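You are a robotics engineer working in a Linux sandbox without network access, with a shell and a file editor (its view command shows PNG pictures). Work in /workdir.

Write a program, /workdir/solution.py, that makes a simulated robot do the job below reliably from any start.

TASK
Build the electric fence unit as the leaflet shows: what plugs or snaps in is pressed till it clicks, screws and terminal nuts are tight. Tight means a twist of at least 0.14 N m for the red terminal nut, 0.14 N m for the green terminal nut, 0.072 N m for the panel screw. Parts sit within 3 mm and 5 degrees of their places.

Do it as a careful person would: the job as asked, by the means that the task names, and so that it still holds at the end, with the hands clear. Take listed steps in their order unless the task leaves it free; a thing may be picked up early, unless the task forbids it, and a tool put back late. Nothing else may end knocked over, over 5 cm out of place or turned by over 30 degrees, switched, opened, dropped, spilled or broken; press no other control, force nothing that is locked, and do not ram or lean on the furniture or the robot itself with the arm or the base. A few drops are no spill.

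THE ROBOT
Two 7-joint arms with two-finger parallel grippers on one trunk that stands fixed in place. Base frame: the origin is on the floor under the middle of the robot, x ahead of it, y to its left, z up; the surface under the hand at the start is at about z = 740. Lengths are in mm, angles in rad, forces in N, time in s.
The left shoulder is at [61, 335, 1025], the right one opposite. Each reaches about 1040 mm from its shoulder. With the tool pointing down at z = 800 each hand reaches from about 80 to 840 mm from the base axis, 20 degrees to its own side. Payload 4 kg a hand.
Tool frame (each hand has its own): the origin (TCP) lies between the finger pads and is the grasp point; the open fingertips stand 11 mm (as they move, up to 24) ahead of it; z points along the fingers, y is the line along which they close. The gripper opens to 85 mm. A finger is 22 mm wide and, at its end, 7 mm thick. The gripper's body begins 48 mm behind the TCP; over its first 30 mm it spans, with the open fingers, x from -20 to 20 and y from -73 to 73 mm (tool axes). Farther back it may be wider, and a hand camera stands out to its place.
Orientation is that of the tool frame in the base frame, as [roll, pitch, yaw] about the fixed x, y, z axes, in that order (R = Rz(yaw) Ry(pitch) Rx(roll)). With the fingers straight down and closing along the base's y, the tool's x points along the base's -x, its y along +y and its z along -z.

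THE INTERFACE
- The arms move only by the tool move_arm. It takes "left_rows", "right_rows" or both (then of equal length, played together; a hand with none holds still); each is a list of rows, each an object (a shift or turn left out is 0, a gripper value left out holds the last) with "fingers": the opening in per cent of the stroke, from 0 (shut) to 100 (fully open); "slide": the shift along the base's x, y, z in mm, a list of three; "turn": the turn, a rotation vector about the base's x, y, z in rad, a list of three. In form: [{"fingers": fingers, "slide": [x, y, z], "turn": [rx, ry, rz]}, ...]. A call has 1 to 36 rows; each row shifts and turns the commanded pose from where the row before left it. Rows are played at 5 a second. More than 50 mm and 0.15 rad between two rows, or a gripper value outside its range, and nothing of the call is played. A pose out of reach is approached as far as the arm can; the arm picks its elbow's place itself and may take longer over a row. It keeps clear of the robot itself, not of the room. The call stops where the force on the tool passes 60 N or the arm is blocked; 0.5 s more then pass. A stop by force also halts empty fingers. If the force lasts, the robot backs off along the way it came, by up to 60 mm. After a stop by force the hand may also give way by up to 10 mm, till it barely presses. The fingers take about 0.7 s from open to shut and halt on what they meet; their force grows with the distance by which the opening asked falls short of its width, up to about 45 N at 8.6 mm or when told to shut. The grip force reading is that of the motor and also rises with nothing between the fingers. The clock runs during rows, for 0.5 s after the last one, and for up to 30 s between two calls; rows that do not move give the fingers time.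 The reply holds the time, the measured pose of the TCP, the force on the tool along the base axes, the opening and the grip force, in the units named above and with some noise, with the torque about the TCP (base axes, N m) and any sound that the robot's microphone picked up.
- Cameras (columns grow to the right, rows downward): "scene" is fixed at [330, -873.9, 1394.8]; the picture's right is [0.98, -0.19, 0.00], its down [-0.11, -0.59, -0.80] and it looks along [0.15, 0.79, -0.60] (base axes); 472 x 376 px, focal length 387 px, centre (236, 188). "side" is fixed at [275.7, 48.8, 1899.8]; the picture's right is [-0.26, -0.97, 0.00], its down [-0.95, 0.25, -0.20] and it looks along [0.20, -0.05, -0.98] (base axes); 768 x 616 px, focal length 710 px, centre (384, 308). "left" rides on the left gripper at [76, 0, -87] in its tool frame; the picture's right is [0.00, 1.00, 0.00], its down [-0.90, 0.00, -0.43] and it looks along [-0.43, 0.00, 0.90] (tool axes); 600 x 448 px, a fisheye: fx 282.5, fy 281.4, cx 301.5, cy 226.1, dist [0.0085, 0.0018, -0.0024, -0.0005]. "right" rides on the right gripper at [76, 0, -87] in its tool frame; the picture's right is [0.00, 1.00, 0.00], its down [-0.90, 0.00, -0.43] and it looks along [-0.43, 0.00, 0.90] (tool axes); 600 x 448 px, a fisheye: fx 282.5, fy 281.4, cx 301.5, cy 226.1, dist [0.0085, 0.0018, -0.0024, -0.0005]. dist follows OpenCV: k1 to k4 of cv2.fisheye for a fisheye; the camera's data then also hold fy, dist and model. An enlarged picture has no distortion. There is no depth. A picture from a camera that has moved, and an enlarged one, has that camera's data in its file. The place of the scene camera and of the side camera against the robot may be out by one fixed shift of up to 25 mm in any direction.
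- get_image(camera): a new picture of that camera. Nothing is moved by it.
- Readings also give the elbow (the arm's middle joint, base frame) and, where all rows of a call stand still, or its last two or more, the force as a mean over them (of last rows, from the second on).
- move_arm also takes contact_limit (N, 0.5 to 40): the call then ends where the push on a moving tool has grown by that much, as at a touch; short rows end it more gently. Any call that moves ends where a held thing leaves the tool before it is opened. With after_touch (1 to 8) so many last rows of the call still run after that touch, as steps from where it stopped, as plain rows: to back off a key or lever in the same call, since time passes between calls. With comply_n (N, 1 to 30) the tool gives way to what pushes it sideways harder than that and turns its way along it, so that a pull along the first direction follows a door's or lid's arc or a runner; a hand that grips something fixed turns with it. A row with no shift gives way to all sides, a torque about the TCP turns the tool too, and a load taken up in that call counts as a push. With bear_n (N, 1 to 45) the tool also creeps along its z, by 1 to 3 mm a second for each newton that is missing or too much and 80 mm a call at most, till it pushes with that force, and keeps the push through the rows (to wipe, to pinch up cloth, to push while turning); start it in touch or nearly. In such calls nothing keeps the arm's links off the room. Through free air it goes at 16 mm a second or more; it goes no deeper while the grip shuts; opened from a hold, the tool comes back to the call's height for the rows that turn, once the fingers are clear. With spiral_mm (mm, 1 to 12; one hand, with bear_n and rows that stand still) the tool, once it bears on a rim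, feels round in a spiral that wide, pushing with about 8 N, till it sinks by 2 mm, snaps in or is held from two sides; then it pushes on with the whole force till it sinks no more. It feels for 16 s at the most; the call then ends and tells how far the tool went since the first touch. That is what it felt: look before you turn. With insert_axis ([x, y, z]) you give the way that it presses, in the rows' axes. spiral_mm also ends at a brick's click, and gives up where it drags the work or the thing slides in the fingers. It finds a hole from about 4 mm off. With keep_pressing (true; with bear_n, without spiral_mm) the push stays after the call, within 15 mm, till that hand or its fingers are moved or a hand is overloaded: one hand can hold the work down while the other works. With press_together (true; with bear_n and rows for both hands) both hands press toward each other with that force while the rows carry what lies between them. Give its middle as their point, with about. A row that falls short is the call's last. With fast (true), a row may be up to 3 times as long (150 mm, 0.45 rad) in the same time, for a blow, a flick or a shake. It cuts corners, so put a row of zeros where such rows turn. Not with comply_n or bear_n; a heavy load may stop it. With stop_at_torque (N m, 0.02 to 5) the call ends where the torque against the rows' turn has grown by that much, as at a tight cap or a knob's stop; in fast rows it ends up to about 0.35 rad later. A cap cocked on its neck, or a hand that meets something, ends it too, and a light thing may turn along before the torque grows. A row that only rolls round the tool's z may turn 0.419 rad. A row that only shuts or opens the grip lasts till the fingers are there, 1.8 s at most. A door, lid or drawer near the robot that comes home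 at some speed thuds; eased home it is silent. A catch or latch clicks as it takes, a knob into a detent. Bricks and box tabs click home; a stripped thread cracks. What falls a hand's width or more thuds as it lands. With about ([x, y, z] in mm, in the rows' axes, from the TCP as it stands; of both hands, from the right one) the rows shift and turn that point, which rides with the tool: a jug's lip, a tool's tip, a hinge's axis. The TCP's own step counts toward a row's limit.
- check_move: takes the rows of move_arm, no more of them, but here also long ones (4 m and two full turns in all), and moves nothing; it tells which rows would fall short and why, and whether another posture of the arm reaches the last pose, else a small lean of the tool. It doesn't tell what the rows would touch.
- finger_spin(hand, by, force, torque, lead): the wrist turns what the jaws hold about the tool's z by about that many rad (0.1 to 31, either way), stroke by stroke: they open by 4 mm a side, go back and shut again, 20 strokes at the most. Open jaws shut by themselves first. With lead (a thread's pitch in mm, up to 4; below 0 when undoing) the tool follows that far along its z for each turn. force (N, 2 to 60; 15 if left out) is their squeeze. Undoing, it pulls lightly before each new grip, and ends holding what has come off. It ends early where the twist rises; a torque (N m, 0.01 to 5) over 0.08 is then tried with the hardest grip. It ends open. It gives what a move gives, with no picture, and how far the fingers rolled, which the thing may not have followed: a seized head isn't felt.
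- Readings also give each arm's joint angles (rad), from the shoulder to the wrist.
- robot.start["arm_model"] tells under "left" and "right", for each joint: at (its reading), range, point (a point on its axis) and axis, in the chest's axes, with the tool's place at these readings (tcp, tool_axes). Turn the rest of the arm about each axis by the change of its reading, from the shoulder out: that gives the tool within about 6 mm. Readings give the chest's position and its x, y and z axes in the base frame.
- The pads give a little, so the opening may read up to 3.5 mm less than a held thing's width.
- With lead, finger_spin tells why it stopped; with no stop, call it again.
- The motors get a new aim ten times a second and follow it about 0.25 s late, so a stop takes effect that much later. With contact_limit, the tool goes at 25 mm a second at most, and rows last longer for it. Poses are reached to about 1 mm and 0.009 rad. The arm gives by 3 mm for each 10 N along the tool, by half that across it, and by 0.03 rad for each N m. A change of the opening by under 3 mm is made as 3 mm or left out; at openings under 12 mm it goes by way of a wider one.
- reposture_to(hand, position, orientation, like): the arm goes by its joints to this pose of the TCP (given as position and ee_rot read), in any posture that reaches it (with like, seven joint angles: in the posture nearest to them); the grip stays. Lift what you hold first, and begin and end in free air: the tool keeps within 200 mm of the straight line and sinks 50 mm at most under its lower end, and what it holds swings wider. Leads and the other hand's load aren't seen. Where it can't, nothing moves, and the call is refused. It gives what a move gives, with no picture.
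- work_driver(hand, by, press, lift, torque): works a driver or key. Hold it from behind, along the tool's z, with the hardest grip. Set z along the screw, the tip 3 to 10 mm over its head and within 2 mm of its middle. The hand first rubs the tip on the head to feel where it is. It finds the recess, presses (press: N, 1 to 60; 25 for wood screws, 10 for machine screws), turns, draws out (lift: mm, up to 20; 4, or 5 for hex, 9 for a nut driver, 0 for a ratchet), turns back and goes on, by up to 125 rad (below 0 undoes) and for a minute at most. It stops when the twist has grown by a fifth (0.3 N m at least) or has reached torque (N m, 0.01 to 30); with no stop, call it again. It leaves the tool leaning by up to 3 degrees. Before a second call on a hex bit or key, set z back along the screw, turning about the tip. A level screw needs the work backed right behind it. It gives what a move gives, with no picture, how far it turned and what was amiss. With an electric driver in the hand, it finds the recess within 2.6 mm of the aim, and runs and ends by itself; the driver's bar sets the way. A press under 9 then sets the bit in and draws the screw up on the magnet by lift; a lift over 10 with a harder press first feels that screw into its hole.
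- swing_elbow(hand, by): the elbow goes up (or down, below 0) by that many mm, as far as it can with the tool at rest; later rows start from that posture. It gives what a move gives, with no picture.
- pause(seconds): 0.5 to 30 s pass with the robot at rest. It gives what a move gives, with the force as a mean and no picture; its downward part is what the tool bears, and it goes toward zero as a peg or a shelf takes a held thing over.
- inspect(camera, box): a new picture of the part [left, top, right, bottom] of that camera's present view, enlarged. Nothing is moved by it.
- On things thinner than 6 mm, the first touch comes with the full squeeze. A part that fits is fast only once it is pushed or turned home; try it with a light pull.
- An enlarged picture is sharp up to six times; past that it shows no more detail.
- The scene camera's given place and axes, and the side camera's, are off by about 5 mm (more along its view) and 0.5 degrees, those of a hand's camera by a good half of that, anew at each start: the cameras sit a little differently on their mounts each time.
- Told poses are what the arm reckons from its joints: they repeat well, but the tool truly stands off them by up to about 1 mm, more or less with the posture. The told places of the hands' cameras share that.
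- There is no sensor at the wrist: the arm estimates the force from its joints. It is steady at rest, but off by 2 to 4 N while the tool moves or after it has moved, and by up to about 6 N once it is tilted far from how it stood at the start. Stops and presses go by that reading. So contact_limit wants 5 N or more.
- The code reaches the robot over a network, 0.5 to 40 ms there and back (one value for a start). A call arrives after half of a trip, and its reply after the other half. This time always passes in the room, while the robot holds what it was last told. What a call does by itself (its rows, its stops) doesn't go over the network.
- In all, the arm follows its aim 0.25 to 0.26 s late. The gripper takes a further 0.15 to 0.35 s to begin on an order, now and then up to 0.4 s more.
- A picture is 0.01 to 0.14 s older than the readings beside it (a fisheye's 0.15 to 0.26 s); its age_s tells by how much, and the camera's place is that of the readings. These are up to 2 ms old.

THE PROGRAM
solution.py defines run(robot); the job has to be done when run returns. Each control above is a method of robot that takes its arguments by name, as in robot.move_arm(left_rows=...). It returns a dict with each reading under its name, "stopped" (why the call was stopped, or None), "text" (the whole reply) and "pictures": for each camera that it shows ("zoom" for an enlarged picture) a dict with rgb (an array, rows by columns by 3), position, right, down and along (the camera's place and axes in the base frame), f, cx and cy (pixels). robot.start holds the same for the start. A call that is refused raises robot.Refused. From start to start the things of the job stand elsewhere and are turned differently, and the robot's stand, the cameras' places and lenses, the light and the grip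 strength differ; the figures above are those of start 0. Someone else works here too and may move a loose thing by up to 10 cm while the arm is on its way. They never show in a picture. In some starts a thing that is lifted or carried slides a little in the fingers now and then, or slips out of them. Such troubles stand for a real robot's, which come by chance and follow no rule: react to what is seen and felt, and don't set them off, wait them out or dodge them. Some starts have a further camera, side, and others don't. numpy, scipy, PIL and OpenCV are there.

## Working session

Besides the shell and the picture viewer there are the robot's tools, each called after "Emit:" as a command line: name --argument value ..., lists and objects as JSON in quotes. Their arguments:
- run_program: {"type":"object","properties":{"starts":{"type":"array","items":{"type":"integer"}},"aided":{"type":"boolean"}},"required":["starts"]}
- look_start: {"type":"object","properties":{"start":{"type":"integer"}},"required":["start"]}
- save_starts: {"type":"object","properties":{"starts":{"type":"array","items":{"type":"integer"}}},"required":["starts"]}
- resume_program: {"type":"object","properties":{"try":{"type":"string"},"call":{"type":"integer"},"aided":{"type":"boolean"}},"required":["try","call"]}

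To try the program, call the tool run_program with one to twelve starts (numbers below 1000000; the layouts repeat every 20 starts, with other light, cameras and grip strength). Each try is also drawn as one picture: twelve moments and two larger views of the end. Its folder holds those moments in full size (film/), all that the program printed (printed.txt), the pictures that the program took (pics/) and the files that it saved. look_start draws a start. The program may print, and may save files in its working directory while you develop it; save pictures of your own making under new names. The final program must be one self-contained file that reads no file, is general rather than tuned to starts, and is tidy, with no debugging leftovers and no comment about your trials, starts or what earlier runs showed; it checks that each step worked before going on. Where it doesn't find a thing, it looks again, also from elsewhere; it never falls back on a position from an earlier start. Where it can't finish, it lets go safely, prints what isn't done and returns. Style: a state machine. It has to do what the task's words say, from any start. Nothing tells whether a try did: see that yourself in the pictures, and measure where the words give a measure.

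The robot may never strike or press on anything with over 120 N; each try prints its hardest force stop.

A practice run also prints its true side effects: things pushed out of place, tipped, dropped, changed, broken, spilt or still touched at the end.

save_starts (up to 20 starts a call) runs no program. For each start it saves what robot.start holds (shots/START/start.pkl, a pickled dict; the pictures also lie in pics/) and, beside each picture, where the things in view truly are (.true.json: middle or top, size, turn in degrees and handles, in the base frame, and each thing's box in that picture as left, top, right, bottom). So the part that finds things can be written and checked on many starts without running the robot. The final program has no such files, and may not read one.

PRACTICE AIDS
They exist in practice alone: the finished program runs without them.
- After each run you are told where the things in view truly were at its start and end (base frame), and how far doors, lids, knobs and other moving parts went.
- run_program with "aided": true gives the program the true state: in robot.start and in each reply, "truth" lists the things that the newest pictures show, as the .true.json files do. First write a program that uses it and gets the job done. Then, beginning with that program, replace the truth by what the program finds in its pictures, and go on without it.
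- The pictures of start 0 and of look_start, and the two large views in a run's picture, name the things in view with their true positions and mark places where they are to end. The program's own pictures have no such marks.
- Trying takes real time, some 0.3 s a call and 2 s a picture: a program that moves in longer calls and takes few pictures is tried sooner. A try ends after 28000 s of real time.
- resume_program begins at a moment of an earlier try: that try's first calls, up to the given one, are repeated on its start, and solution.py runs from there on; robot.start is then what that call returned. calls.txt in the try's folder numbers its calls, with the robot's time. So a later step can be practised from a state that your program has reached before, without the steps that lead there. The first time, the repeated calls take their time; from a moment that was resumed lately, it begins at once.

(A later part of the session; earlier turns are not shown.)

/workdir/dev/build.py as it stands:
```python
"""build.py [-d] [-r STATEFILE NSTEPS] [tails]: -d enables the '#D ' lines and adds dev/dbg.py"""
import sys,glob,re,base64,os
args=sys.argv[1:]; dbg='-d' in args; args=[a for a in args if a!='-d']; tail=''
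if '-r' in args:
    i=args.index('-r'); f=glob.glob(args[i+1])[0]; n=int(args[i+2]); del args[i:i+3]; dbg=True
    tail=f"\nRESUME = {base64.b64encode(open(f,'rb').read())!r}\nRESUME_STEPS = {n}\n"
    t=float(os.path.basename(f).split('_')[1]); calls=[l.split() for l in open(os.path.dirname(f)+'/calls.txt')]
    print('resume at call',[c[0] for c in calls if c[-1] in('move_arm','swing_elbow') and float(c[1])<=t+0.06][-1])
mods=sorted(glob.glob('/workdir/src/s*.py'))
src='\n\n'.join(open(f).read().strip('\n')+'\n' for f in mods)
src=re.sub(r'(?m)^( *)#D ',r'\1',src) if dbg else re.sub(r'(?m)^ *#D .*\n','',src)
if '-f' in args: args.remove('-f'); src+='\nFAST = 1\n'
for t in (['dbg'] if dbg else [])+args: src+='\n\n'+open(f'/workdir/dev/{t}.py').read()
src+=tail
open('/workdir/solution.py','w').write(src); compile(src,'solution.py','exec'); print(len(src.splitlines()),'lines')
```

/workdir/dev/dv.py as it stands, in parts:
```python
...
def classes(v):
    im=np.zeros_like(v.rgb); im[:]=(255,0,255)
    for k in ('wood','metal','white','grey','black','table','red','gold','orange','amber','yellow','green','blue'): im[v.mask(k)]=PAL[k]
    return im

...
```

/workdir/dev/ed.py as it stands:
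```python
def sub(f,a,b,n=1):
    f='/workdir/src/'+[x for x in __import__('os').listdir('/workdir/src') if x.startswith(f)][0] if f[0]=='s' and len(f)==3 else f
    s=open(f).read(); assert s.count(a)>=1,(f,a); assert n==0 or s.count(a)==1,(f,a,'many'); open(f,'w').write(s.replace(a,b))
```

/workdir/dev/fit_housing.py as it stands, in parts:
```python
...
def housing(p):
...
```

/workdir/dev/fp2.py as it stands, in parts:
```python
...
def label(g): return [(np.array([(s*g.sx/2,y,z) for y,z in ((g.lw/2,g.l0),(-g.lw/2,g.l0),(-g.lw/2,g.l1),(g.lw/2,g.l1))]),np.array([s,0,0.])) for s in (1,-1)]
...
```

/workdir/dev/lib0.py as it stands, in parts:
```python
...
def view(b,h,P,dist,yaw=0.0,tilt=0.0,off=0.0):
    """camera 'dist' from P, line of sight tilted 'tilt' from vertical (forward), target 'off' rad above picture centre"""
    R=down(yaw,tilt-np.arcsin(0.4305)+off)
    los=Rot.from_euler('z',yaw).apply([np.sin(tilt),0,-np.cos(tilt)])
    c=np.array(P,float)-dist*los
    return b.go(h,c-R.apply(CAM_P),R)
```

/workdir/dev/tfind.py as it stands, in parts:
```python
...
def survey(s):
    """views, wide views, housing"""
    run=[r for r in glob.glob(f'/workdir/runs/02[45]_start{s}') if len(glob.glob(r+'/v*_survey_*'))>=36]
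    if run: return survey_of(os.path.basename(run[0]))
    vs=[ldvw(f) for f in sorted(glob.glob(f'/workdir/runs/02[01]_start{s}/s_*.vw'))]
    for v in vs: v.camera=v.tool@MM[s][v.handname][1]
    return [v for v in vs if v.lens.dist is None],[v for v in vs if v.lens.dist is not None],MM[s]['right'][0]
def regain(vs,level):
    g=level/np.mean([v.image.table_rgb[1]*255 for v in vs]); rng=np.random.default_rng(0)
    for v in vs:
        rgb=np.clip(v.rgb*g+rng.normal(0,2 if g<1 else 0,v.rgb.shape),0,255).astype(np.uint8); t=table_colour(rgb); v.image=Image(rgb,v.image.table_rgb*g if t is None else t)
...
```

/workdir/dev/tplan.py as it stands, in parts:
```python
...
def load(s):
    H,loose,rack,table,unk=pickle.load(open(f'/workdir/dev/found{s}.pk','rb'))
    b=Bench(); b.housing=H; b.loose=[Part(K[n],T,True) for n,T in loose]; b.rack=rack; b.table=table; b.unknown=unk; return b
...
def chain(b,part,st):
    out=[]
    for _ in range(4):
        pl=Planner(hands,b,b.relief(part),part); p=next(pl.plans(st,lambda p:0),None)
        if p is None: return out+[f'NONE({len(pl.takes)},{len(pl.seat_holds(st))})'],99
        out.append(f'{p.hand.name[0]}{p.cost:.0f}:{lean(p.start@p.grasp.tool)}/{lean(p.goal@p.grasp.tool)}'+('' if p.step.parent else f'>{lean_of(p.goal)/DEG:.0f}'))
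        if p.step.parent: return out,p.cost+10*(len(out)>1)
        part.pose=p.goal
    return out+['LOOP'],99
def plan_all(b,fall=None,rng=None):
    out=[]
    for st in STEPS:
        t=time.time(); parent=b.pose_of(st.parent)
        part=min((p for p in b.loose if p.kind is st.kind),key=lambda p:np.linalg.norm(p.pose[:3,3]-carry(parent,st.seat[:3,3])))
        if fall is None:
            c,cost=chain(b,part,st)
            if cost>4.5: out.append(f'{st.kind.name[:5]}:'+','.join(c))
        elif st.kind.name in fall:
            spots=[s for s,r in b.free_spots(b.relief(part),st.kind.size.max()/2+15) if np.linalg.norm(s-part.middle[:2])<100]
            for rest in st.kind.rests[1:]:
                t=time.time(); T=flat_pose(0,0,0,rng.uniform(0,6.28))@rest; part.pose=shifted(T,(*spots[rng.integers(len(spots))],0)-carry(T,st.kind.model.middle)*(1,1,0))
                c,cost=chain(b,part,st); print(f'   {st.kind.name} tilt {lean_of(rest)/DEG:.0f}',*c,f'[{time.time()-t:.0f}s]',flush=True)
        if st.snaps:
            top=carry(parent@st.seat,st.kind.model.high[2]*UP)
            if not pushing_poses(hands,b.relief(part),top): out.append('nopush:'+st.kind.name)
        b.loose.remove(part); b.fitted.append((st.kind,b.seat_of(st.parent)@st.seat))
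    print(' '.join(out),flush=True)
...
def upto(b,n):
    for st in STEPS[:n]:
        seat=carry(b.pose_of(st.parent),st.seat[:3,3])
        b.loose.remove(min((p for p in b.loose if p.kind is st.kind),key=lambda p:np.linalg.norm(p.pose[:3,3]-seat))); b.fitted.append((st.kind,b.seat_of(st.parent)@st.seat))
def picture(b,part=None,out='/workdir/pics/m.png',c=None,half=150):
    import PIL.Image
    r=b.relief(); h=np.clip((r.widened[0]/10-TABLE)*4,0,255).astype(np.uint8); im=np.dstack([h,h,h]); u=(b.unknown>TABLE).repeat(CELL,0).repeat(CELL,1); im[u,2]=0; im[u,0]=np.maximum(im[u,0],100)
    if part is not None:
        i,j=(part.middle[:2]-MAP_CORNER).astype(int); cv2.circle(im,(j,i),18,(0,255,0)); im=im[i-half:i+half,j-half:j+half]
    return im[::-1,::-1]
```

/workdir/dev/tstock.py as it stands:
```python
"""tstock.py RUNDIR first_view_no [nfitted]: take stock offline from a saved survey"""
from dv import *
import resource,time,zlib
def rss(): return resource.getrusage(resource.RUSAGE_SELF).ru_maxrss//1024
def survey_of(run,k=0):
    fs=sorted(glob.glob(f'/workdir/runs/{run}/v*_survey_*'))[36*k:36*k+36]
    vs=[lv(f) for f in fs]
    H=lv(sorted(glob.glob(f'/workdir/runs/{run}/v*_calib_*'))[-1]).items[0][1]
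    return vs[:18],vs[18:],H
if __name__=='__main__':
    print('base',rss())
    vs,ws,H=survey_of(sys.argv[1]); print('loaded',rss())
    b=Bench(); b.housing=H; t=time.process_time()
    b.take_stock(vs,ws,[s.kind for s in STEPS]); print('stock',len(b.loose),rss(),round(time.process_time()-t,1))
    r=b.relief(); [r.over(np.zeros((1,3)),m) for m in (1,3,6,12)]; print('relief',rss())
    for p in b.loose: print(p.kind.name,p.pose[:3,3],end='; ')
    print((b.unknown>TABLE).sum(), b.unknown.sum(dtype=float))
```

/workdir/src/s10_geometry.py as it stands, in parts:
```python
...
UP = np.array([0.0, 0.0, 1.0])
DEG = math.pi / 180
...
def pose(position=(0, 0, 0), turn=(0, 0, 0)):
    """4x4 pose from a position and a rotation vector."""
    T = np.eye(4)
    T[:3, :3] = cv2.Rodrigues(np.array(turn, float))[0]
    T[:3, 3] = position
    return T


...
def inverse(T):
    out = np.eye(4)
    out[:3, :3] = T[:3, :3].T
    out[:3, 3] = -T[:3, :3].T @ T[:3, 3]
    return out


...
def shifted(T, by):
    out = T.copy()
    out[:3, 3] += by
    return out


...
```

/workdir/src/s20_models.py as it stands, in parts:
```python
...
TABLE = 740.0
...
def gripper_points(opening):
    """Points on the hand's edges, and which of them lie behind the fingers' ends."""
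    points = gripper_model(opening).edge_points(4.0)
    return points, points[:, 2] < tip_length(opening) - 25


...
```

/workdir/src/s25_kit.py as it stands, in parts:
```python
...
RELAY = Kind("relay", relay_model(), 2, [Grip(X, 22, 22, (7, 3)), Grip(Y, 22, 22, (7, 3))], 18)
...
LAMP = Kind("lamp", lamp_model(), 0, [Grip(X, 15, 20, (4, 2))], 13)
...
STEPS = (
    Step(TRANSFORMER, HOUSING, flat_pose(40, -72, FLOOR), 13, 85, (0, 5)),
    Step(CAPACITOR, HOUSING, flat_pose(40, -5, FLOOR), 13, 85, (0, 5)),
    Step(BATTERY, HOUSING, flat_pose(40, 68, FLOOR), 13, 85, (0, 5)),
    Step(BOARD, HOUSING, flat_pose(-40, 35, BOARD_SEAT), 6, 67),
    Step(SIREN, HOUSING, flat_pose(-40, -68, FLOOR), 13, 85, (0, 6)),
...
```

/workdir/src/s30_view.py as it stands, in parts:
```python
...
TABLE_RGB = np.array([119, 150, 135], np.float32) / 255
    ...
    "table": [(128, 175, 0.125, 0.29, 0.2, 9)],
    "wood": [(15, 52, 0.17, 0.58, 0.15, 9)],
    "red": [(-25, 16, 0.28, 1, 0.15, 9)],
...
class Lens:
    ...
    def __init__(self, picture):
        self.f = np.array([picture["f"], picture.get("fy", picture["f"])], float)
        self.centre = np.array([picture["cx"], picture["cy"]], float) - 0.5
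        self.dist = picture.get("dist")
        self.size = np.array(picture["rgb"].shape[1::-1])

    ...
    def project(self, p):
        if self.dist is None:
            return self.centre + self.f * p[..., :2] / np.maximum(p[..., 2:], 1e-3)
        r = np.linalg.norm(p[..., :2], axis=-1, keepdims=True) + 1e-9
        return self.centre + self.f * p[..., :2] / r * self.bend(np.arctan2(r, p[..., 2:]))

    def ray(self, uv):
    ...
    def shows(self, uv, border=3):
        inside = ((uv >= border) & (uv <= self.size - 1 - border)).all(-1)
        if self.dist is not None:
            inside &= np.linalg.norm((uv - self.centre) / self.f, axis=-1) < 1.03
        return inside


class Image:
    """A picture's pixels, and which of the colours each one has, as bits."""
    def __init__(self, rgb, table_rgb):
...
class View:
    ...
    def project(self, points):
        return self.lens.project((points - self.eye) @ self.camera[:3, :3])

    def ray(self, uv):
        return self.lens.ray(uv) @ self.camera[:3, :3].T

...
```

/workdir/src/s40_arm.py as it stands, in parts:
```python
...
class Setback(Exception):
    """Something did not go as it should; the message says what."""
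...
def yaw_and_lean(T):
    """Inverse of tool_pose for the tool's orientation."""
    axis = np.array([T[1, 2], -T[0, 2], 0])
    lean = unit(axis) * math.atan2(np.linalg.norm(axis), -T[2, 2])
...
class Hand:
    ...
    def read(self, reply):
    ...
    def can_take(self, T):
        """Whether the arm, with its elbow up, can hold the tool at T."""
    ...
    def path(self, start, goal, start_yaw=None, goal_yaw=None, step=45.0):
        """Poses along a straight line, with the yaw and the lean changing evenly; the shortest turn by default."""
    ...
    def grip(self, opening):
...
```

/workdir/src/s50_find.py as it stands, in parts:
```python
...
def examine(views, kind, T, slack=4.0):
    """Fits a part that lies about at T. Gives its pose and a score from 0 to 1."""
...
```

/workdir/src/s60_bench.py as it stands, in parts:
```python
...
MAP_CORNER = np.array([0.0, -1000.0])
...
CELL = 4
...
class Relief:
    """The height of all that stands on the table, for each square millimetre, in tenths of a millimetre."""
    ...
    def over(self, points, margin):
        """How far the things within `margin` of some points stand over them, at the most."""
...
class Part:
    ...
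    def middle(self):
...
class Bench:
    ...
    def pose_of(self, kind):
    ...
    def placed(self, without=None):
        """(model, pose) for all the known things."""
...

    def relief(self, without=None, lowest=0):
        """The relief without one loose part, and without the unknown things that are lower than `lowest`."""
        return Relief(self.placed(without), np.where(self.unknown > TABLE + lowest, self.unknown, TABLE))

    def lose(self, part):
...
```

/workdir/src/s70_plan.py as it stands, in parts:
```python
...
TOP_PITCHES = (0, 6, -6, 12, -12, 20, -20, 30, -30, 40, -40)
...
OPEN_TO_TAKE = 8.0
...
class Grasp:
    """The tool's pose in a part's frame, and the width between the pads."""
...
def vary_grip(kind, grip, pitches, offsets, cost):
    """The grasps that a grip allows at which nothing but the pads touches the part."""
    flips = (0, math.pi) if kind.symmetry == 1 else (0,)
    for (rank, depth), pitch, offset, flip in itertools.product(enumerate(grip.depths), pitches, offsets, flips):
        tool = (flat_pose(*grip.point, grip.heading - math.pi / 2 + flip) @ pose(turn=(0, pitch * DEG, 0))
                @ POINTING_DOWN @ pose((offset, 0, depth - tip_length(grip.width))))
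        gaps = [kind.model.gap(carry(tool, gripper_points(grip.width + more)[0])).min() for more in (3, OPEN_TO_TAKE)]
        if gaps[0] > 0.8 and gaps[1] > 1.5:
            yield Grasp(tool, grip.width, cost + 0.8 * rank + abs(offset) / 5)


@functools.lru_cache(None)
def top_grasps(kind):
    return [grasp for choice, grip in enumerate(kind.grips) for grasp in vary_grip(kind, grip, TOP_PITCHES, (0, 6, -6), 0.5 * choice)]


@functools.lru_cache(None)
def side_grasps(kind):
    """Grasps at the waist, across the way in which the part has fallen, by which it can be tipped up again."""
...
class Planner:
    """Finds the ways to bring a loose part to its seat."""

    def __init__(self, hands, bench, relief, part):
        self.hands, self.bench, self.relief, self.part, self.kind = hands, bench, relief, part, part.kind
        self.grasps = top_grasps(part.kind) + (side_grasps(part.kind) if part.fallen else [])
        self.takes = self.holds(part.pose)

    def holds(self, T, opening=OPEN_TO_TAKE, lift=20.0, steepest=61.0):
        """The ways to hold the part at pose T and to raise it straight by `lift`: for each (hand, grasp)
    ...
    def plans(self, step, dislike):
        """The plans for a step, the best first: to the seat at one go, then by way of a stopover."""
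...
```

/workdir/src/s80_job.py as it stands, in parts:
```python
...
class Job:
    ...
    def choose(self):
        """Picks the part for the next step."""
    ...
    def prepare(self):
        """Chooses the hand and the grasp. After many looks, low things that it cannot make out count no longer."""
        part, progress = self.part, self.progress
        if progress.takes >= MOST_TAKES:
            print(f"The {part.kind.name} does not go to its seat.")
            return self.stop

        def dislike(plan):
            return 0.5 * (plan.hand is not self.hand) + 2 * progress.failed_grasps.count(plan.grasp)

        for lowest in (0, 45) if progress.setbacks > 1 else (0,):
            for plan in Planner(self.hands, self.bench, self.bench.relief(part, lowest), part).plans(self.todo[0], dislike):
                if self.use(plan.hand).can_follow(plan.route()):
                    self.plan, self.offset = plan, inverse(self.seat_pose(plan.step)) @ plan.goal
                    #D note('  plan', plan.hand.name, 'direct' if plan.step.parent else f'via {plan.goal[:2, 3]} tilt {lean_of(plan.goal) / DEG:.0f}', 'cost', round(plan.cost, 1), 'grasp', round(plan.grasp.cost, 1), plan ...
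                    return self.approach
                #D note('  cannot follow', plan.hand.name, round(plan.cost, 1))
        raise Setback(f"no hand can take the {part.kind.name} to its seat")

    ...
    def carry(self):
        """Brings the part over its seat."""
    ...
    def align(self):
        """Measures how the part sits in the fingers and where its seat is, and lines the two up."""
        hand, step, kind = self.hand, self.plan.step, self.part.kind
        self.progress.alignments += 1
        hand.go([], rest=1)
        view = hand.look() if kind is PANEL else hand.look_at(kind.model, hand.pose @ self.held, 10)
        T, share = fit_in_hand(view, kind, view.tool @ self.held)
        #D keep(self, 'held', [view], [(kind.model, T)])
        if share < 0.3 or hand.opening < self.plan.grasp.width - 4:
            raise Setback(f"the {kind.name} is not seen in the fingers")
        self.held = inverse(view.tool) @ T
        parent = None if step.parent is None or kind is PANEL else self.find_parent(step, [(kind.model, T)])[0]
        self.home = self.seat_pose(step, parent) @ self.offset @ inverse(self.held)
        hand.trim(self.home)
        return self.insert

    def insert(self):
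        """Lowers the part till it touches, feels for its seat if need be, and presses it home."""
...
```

```bash
cd /workdir/dev && (LEVEL=205 python3 tfind.py 20 23 30 33 34 35 36 39) > /tmp/a.txt 2>&1 & (cd /workdir/dev; LEVEL=75 python3 tfind.py 20 23 30 33 34 35 36 39) > /tmp/b.txt 2>&1; wait; cat /tmp/a.txt /tmp/b.txt
```

```text
20 18 18 20 26.0 s missing [] diff [] low [] unk 13526
23 18 18 20 35.9 s missing [] diff [] low [] unk 14300
30 18 18 20 26.5 s missing [] diff [] low [] unk 15322
33 18 18 20 30.9 s missing [] diff [] low [] unk 20984
34 18 18 18 27.4 s missing ['relay', 'lamp'] diff [] low [] unk 15898
35 18 18 20 26.5 s missing [] diff [] low [] unk 16099
36 18 18 20 29.7 s missing [] diff [] low [] unk 22938
39 18 18 20 29.1 s missing [] diff [] low [] unk 17614
20 18 18 20 31.2 s missing [] diff [] low [] unk 13991
23 18 18 20 28.1 s missing [] diff [] low [] unk 13234
30 18 18 20 25.6 s missing [] diff [] low [] unk 16255
33 18 18 20 28.3 s missing [] diff [] low [] unk 16616
34 18 18 20 24.8 s missing [] diff [] low [] unk 15724
35 18 18 20 26.9 s missing [] diff [] low [] unk 16674
36 18 18 20 26.0 s missing [] diff [] low [] unk 16998
39 18 18 20 28.1 s missing [] diff [] low [] unk 17910
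```

```bash
cd /workdir/dev && python3 - <<'EOF'
from tfind import *
from tplan import load
import PIL.Image
vs,ws,H=survey(34); regain(vs+ws,205); b=load(34)
ims=[]
for part in b.loose:
    if part.kind in (RELAY,LAMP):
        p=part.middle
        c=sorted([v for v in vs if v.lens.shows(v.project(p),60)],key=lambda v:v.ray(v.project(p))[2])[:3]
        for v in c:
            x,y=v.project(p).astype(int); sl=np.s_[y-60:y+60,x-60:x+60]
            ims.append(cv2.resize(np.vstack([v.rgb[sl],classes(v)[sl]]),None,fx=2.,fy=2.,interpolation=cv2.INTER_NEAREST))
            q=v.rgb[y-2:y+3,x-2:x+3].mean((0,1)); print(q,v.image.table_rgb*255,cv2.cvtColor((q*TABLE_RGB/v.image.table_rgb/255).astype(np.float32)[None,None],cv2.COLOR_RGB2HSV))
        print(examine(vs,part.kind,part.pose)[1])
PIL.Image.fromarray(np.hstack(ims)).save('/workdir/pics/m.png')
EOF
```

```text
[255.   253.52 148.04] [201. 239. 204.] [[[67.99  0.38  0.62]]]
[255.   242.44 163.68] [183. 218. 185.] [[[61.26  0.28  0.65]]]
[255.   245.36 142.8 ] [191. 228. 195.] [[[62.44  0.39  0.63]]]
0.15924146493406846
[255.   255.   180.52] [191. 228. 195.] [[[72.46  0.26  0.66]]]
[255. 255. 248.] [201. 239. 204.] [[[198.6    0.08   0.64]]]
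[223.72 176.96  46.92] [161. 197. 169.] [[[45.63  0.77  0.65]]]
0.303825156592488
```

View /workdir/pics/m.png

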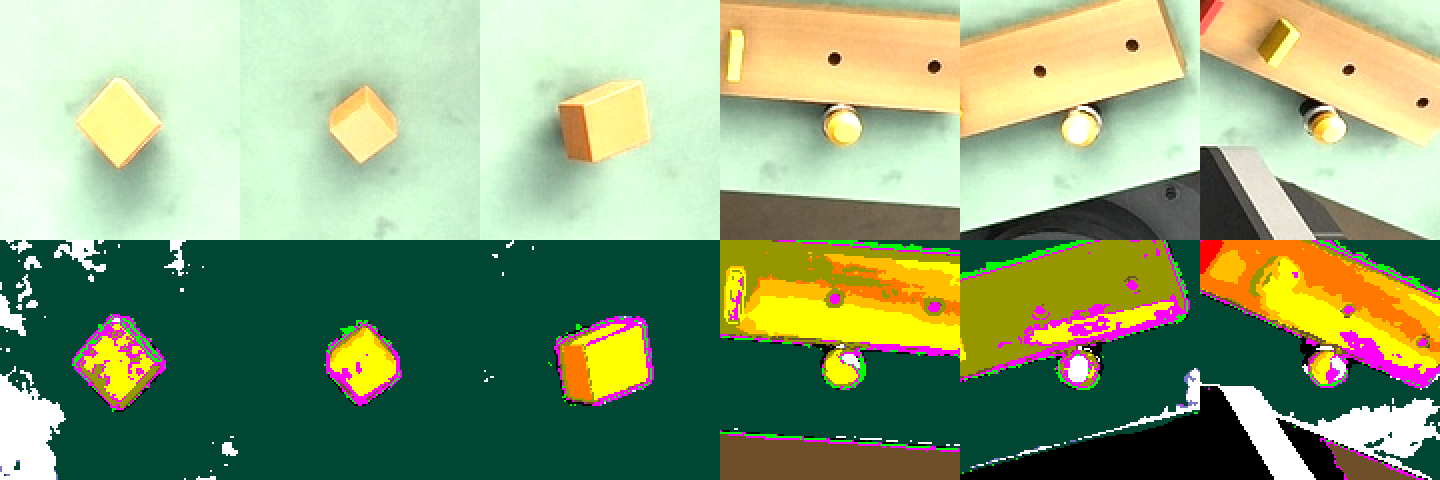

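```bash
cd /workdir/dev && python3 - <<'EOF'
import sys; sys.path.insert(0,'/workdir/dev')
from ed import sub
sub('s30','''            self.colours[np.any([cv2.inRange(hsv, r[::2], r[1::2]) for r in ranges], 0)] |= COLOUR_BITS[name]
''','''            self.colours[np.any([cv2.inRange(hsv, r[::2], r[1::2]) for r in ranges], 0)] |= COLOUR_BITS[name]
        self.colours[cv2.inRange(self.rgb, *GLARE) > 0] |= sum(COLOUR_BITS[name] for name in ("orange", "amber", "yellow"))
''')
sub('s30','''COLOUR_BITS = {name''','''GLARE = ((246, 150, 0), (255, 255, 200))
COLOUR_BITS = {name''')
EOF
(LEVEL=205 python3 tfind.py 34; python3 tplan.py 20 21 22 23 24 25 26) > /tmp/a.txt 2>&1 & (cd /workdir/dev; python3 tplan.py 27 28 29 30 33 34 35 36 39) > /tmp/b.txt 2>&1; wait; cat /tmp/a.txt /tmp/b.txt
```

```text
34 18 18 20 25.8 s missing [] diff ['lamp'] low [] unk 15850
20 [590. -50.] capac:r9:6/6 black:r4:12/12>0,r2:0/0
21 [640. 100.] capac:r8:20/20 siren:r5:6/6 displ:l11:40/40>0,l1:0/0
22 [640.  50.] trans:r6:12/12 capac:r5:12/12 siren:r6:12/12 relay:r5:20/20>0,r1:0/0 screw:NONE(0,29) displ:r0:0/0>0,l1:0/0
23 [540. -50.] 
24 [590. 100.] siren:r6:12/12 screw:r7:20/20 knob:r6:20/20>0,r0:0/0
25 [540.  -0.] 
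26 [690.  50.] trans:r5:12/12 capac:r12:30/30 siren:r5:6/6 screw:r6:20/20 red r:l5:6/6 black:NONE(0,35) black:r8:20/20>0,r3:6/6 black:r4:12/12>0,r1:0/0 displ:r2:6/6>0,l2:6/6
27 [541. 150.] siren:r5:6/6 red r:l5:6/6 black:r5:12/12
28 [691. 100.] trans:r7:12/12 capac:r7:30/30>0,l3:6/6 siren:r6:6/6 relay:l7:30/30>0,l0:0/0 screw:r10:30/30 red r:r6:20/20>0,l1:0/0 black:r5:12/12
29 [639. 100.] capac:r7:20/20 siren:r6:12/12 black:NONE(0,49) black:r2:6/6>0,r1:0/0 lamp:r6:20/20>0,r0:0/0 displ:r1:6/6>0,l1:0/0
30 [690. -50.] trans:r5:0/0 capac:r9:20/20 batte:l7:20/20 siren:r5:6/6 panel:l7:30/30>0,l5:20/20 black:r4:20/20>0,r1:0/0
33 [490.  50.] screw:r5:20/20>0,r0:0/0
34 [690. -50.] trans:r13:30/30 capac:r5:12/12 batte:l7:20/20 siren:r5:6/6 panel:l1:0/0>0,l5:20/20 black:NONE(0,58) knob:r6:30/30>0,r0:0/0
35 [690.  50.] trans:r8:20/20 capac:r13:30/30 siren:r5:6/6 screw:r5:20/20 displ:r1:0/0>0,l2:6/6
36 [591. 100.] siren:r5:6/6 black:l6:12/12
39 [640. 150.] trans:r13:30/30 siren:r15:20/20 red r:r1:0/0>0,l0:0/0 black:l1:0/0>0,l0:0/0
```

```bash
cd /workdir/dev && cat >> tplan.py <<'EOF'
def why(b,part,r,n=5,grasps=None):
    rows=[]; kind=part.kind
    for g in grasps or top_grasps(kind):
        for turn in kind.turns:
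            tool=part.pose@turn@g.tool; ok=[h.name[0] for h in hands if h.can_take(tool) and h.can_take(shifted(tool,20*UP))]
            if not ok or abs(tool[2,1])>0.1: continue
            p,k=gripper_points(g.width+OPEN_TO_TAKE); w=carry(tool,p)-np.where(k,1,.4)[:,None]*UP
            r.over(w,1); i,j=np.round(w[:,:2]-MAP_CORNER).astype(int).T; e=r.widened[1][i,j]/10-w[:,2]
            rows.append((e.max(),f'w{g.width} lean{yaw_and_lean(tool)[1]/DEG} yaw{yaw_and_lean(tool)[0]/DEG:.0f} {ok} hit{e.max():.1f} tool{p[e.argmax()]} at{w[e.argmax()]-(*part.middle[:2],TABLE)}'))
    for x in sorted(rows)[:n]: print('   ',x[1])
EOF
python3 - <<'EOF'
from tplan import *
import PIL.Image
ims=[]
for s,ns in ((22,(9,10)),(26,(12,13,14)),(29,(12,13,14)),(34,(12,13,14))):
  for n in ns:
    b=load(s); upto(b,n); st=STEPS[n]
    part=min((p for p in b.loose if p.kind is st.kind),key=lambda p:np.linalg.norm(p.pose[:3,3]-carry(b.pose_of(st.parent),st.seat[:3,3])))
    pl=Planner(hands,b,b.relief(part),part)
    if pl.takes: continue
    print(s,n,part.middle,b.housing[:2,3],'without unknown:',len(Planner(hands,b,b.relief(part,999),part).takes)); why(b,part,b.relief(part),3)
    im=picture(b,part); ims.append(cv2.resize(im,None,fx=1.5,fy=1.5,interpolation=0))
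    i,j=((part.middle[:2]-MAP_CORNER)//CELL).astype(int); print((b.unknown[i-20:i+21:2,j]-TABLE).astype(int))
PIL.Image.fromarray(np.hstack(ims)).save('/workdir/pics/m.png')
EOF
```

```text
22 9 [530.28 133.94 748.09] [640.33  50.36] without unknown: 40
    w9 lean[0. 0. 0.] yaw-180 ['r', 'l'] hit4.5 tool[-20. -22. -48.] at[-26.    22.    82.54]
    w9 lean[0. 0. 0.] yaw0 ['r', 'l'] hit4.5 tool[ 20.  22. -48.] at[-26.    22.    82.54]
    w9 lean[0. 0. 0.] yaw-15 ['r'] hit6.8 tool[-11.   21.2  19.8] at[10.32 19.18 15.34]
[ 0 34 67  8 87 87  0  0  0  0  0  0  0  0  0  0  0  0  0  0  0]
26 12 [859.24  -3.47 751.35] [690.36  50.  ] without unknown: 0
    w18 lean[  0.71 -30.     0.  ] yaw-179 ['r', 'l'] hit5.4 tool[-57. -30. -81.] at[-97.52  27.7   80.69]
    w18 lean[  0.71 -30.     0.  ] yaw-179 ['r', 'l'] hit6.3 tool[-57. -30. -81.] at[-97.02  27.71  79.82]
    w18 lean[  0.71 -30.     0.  ] yaw-179 ['r', 'l'] hit9.3 tool[-38. -42. -70.] at[-80.55  40.11  76.8 ]
[  0   0   0   0   0   0   0   0   0   0   0   0   0   0  48  64  80  96 112 128 144]
29 12 [516.59 178.71 751.37] [639.09  99.8 ] without unknown: 108
    w18 lean[2.79 5.31 0.  ] yaw-28 ['r'] hit21.4 tool[-13.5  45.  -26.3] at[32.18 33.93 64.58]
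    w18 lean[2.79 5.31 0.  ] yaw152 ['r', 'l'] hit21.4 tool[ 13.5 -45.  -26.3] at[32.18 33.93 64.58]
    w18 lean[2.79 5.31 0.  ] yaw-28 ['r'] hit22.4 tool[-13.5  45.  -26.3] at[32.09 33.98 63.59]
[ 0 15 43 72 54 67 83  0  0  0  0  0  0  0  0  0  0  0  0  0  0]
34 14 [ 906.15 -330.89  751.98] [690.46 -50.19] without unknown: 36
    w24 lean[-16.81 -36.3    0.  ] yaw-25 ['r'] hit4.4 tool[ 13.5  59.6 -54.7] at[-34.42  81.63  63.4 ]
    w24 lean[-16.81 -36.3    0.  ] yaw155 ['r'] hit4.4 tool[-13.5 -59.6 -54.7] at[-34.42  81.63  63.4 ]
    w24 lean[-16.81 -36.3    0.  ] yaw-25 ['r'] hit9.2 tool[-13.5  64.  -65.6] at[-19.59  79.6   88.34]
[0 0 0 0 0 0 0 0 0 0 0 0 0 0 0 0 0 0 0 0 0]
```

View /workdir/pics/m.png

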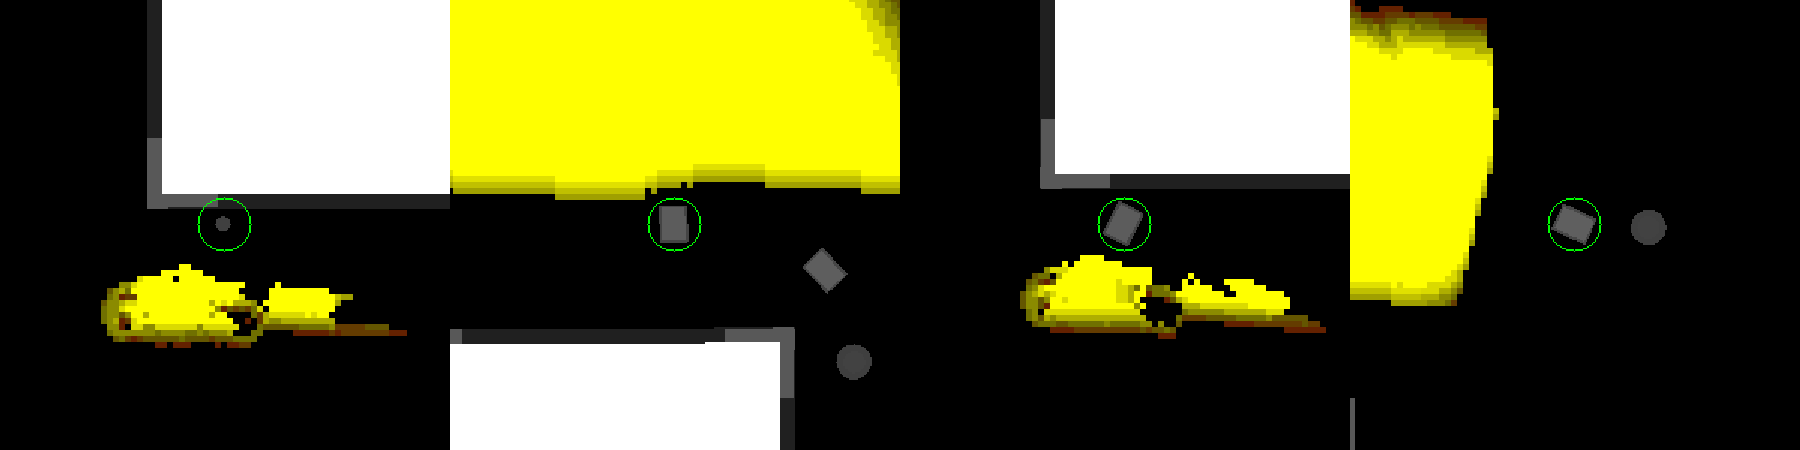

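```bash
cd /workdir/dev && python3 - <<'EOF'
from tplan import *
import PIL.Image
ims=[]
for s in (20,23,30,33,34,35,36,39):
    b=load(s); r=b.relief(); h=r.widened[0]/10-TABLE
    im=cv2.applyColorMap(np.clip(h*2.5,0,255).astype(np.uint8),cv2.COLORMAP_TURBO)[...,::-1].copy(); im[(b.table.repeat(4,0).repeat(4,1)==0)&(h<1)]=90
    x,y=(b.housing[:2,3]-MAP_CORNER).astype(int); im=im[x-300:x+330,y-520:y+520][::-1,::-1]; im=cv2.resize(im,None,fx=.62,fy=.62,interpolation=cv2.INTER_AREA); cv2.putText(im,str(s),(5,20),0,.6,(255,255,255)); ims.append(im)
ims.append(0*ims[0])
PIL.Image.fromarray(np.vstack([np.hstack(ims[i:i+3]) for i in (0,3,6)])).save('/workdir/pics/m.png')
EOF
```

```text
(no output)
```

View /workdir/pics/m.png

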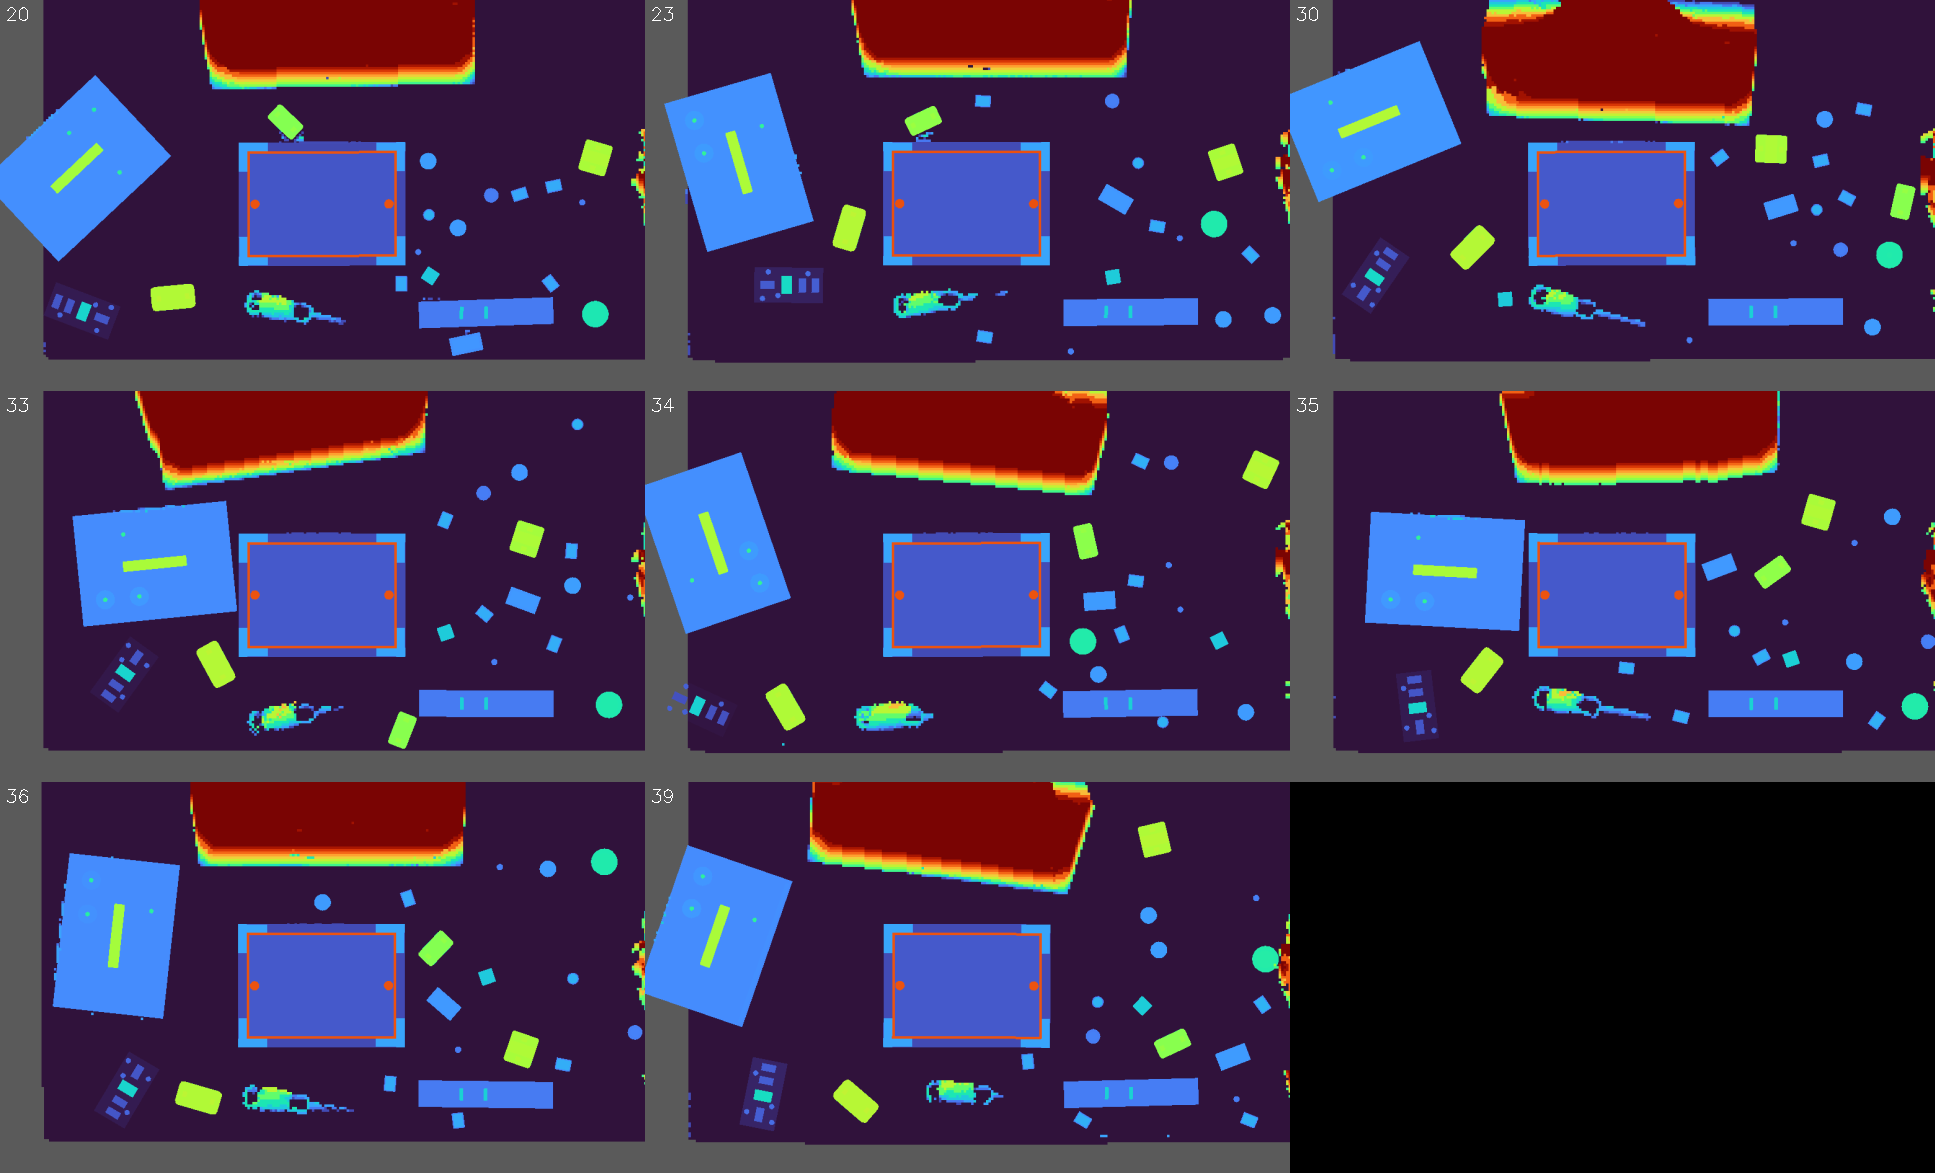

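```bash
cd /workdir/dev && python3 - <<'EOF'
import sys; sys.path.insert(0,'/workdir/dev')
from ed import sub
sub('s30','''"wood": [(15, 52, 0.17''','''"wood": [(15, 43, 0.17''')
sub('s60','''    def relief(self, without=None, lowest=0):
        """The relief without one loose part, and without the unknown things that are lower than `lowest`."""
        return Relief(self.placed(without), np.where(self.unknown > TABLE + lowest, self.unknown, TABLE))
''','''    def relief(self, without=None, caution=1.0):
        """The relief without one loose part. The heights of the unknown things are upper bounds;
        for the low ones among them, `caution` is the share of that bound to reckon with."""
        labels, _ = ndimage.label(self.unknown > TABLE)
        tall = np.isin(labels, labels[self.unknown > TABLE + 130])
        return Relief(self.placed(without), TABLE + (self.unknown - TABLE) * np.where(tall, 1, caution))
''')
sub('s70','''@functools.lru_cache(None)
def top_grasps(kind):
    return [grasp for choice, grip in enumerate(kind.grips) for grasp in vary_grip(kind, grip, TOP_PITCHES, (0, 6, -6), 0.5 * choice)]
''','''@functools.lru_cache(None)
def top_grasps(kind, thorough=False):
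    """The usual grasps from above; or many more, for a part that stands in a tight place."""
    pitches, offsets = (range(-54, 55, 3), (0, 5, -5, 9, -9)) if thorough else (TOP_PITCHES, (0, 6, -6))
    return [grasp for choice, grip in enumerate(kind.grips) for grasp in vary_grip(kind, grip, pitches, offsets, 0.5 * choice + thorough)]
''')
sub('s70','''            yield Grasp(tool, grip.width, cost + 0.8 * rank + abs(offset) / 5)''','''            yield Grasp(tool, grip.width, cost + 0.8 * rank + (offset / 5.5) ** 2)''')
sub('s70','''    def __init__(self, hands, bench, relief, part):
        self.hands, self.bench, self.relief, self.part, self.kind = hands, bench, relief, part, part.kind
        self.grasps = top_grasps(part.kind) + (side_grasps(part.kind) if part.fallen else [])
        self.takes = self.holds(part.pose)
''','''    def __init__(self, hands, bench, part, caution, thorough):
        self.hands, self.bench, self.part, self.kind = hands, bench, part, part.kind
        self.relief = bench.relief(part, caution)
        usual = top_grasps(part.kind) + (side_grasps(part.kind) if part.fallen else [])
        self.grasps = top_grasps(part.kind, True) if thorough and not part.fallen else usual
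        self.takes = self.holds(part.pose)
        self.grasps = list(dict.fromkeys([*usual, *(grasp for _, grasp in self.takes)]))
''')
sub('s80','''        for lowest in (0, 45) if progress.setbacks > 1 else (0,):
            for plan in Planner(self.hands, self.bench, self.bench.relief(part, lowest), part).plans(self.todo[0], dislike):''','''        for caution, thorough in ((1, False), (0.6, False), (0.6, True), (0, True))[:3 + (progress.setbacks > 1)]:
            for plan in Planner(self.hands, self.bench, part, caution, thorough).plans(self.todo[0], dislike):''')
sub('s80','''"""Chooses the hand and the grasp. After many looks, low things that it cannot make out count no longer."""''','''"""Chooses the hand and the grasp; in a tight place, with less caution towards things that it cannot make out."""''')
sub('s80','''        if share < 0.3 or hand.opening < self.plan.grasp.width - 4:
            raise Setback(f"the {kind.name} is not seen in the fingers")
        self.held = inverse(view.tool) @ T
''','''        if hand.opening < self.plan.grasp.width - 4 or (share < 0.3 and step.parent is not None):
            raise Setback(f"the {kind.name} is not seen in the fingers")
        if share >= 0.3:
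            self.held = inverse(view.tool) @ T
''')
s=open('tplan.py').read()
s=s.replace("""        pl=Planner(hands,b,b.relief(part),part); p=next(pl.plans(st,lambda p:0),None)
""","""        for tier,(c,th) in enumerate(((1,False),(.6,False),(.6,True),(0,True))):
            pl=Planner(hands,b,part,c,th); p=next(pl.plans(st,lambda p:0),None)
            if p: break
""").replace("out.append(f'{p.hand.name[0]}{p.cost:.0f}","out.append('*'*tier+f'{p.hand.name[0]}{p.cost:.0f}").replace("if cost>4.5","if cost>8 or '*' in c[0]")
open('tplan.py','w').write(s)
open('survey_only.py','w').write('''Job.choose = lambda self: None
Job.choose.__name__ = 'choose'
''')
EOF
cd /workdir && python3 dev/build.py -d survey_only && (cd dev; python3 tplan.py 22 26 29 34)
```

```text
2132 lines
22 [640.  50.] relay:r5:20/20>0,r1:0/0 screw:*l2:0/0 displ:r0:0/0>0,l1:0/0
26 [690.  50.] capac:r12:30/30 black:NONE(0,35) black:r8:20/20>0,r3:6/6 black:r4:12/12>0,r1:0/0 displ:r2:6/6>0,l2:6/6
29 [639. 100.] black:*r7:6/6>0,l1:0/0 black:r2:6/6>0,r1:0/0 lamp:r6:20/20>0,r0:0/0 displ:r1:6/6>0,l1:0/0
34 [690. -50.] trans:r13:30/30 panel:l1:0/0>0,l5:20/20 black:NONE(0,58) knob:r6:30/30>0,r0:0/0
```

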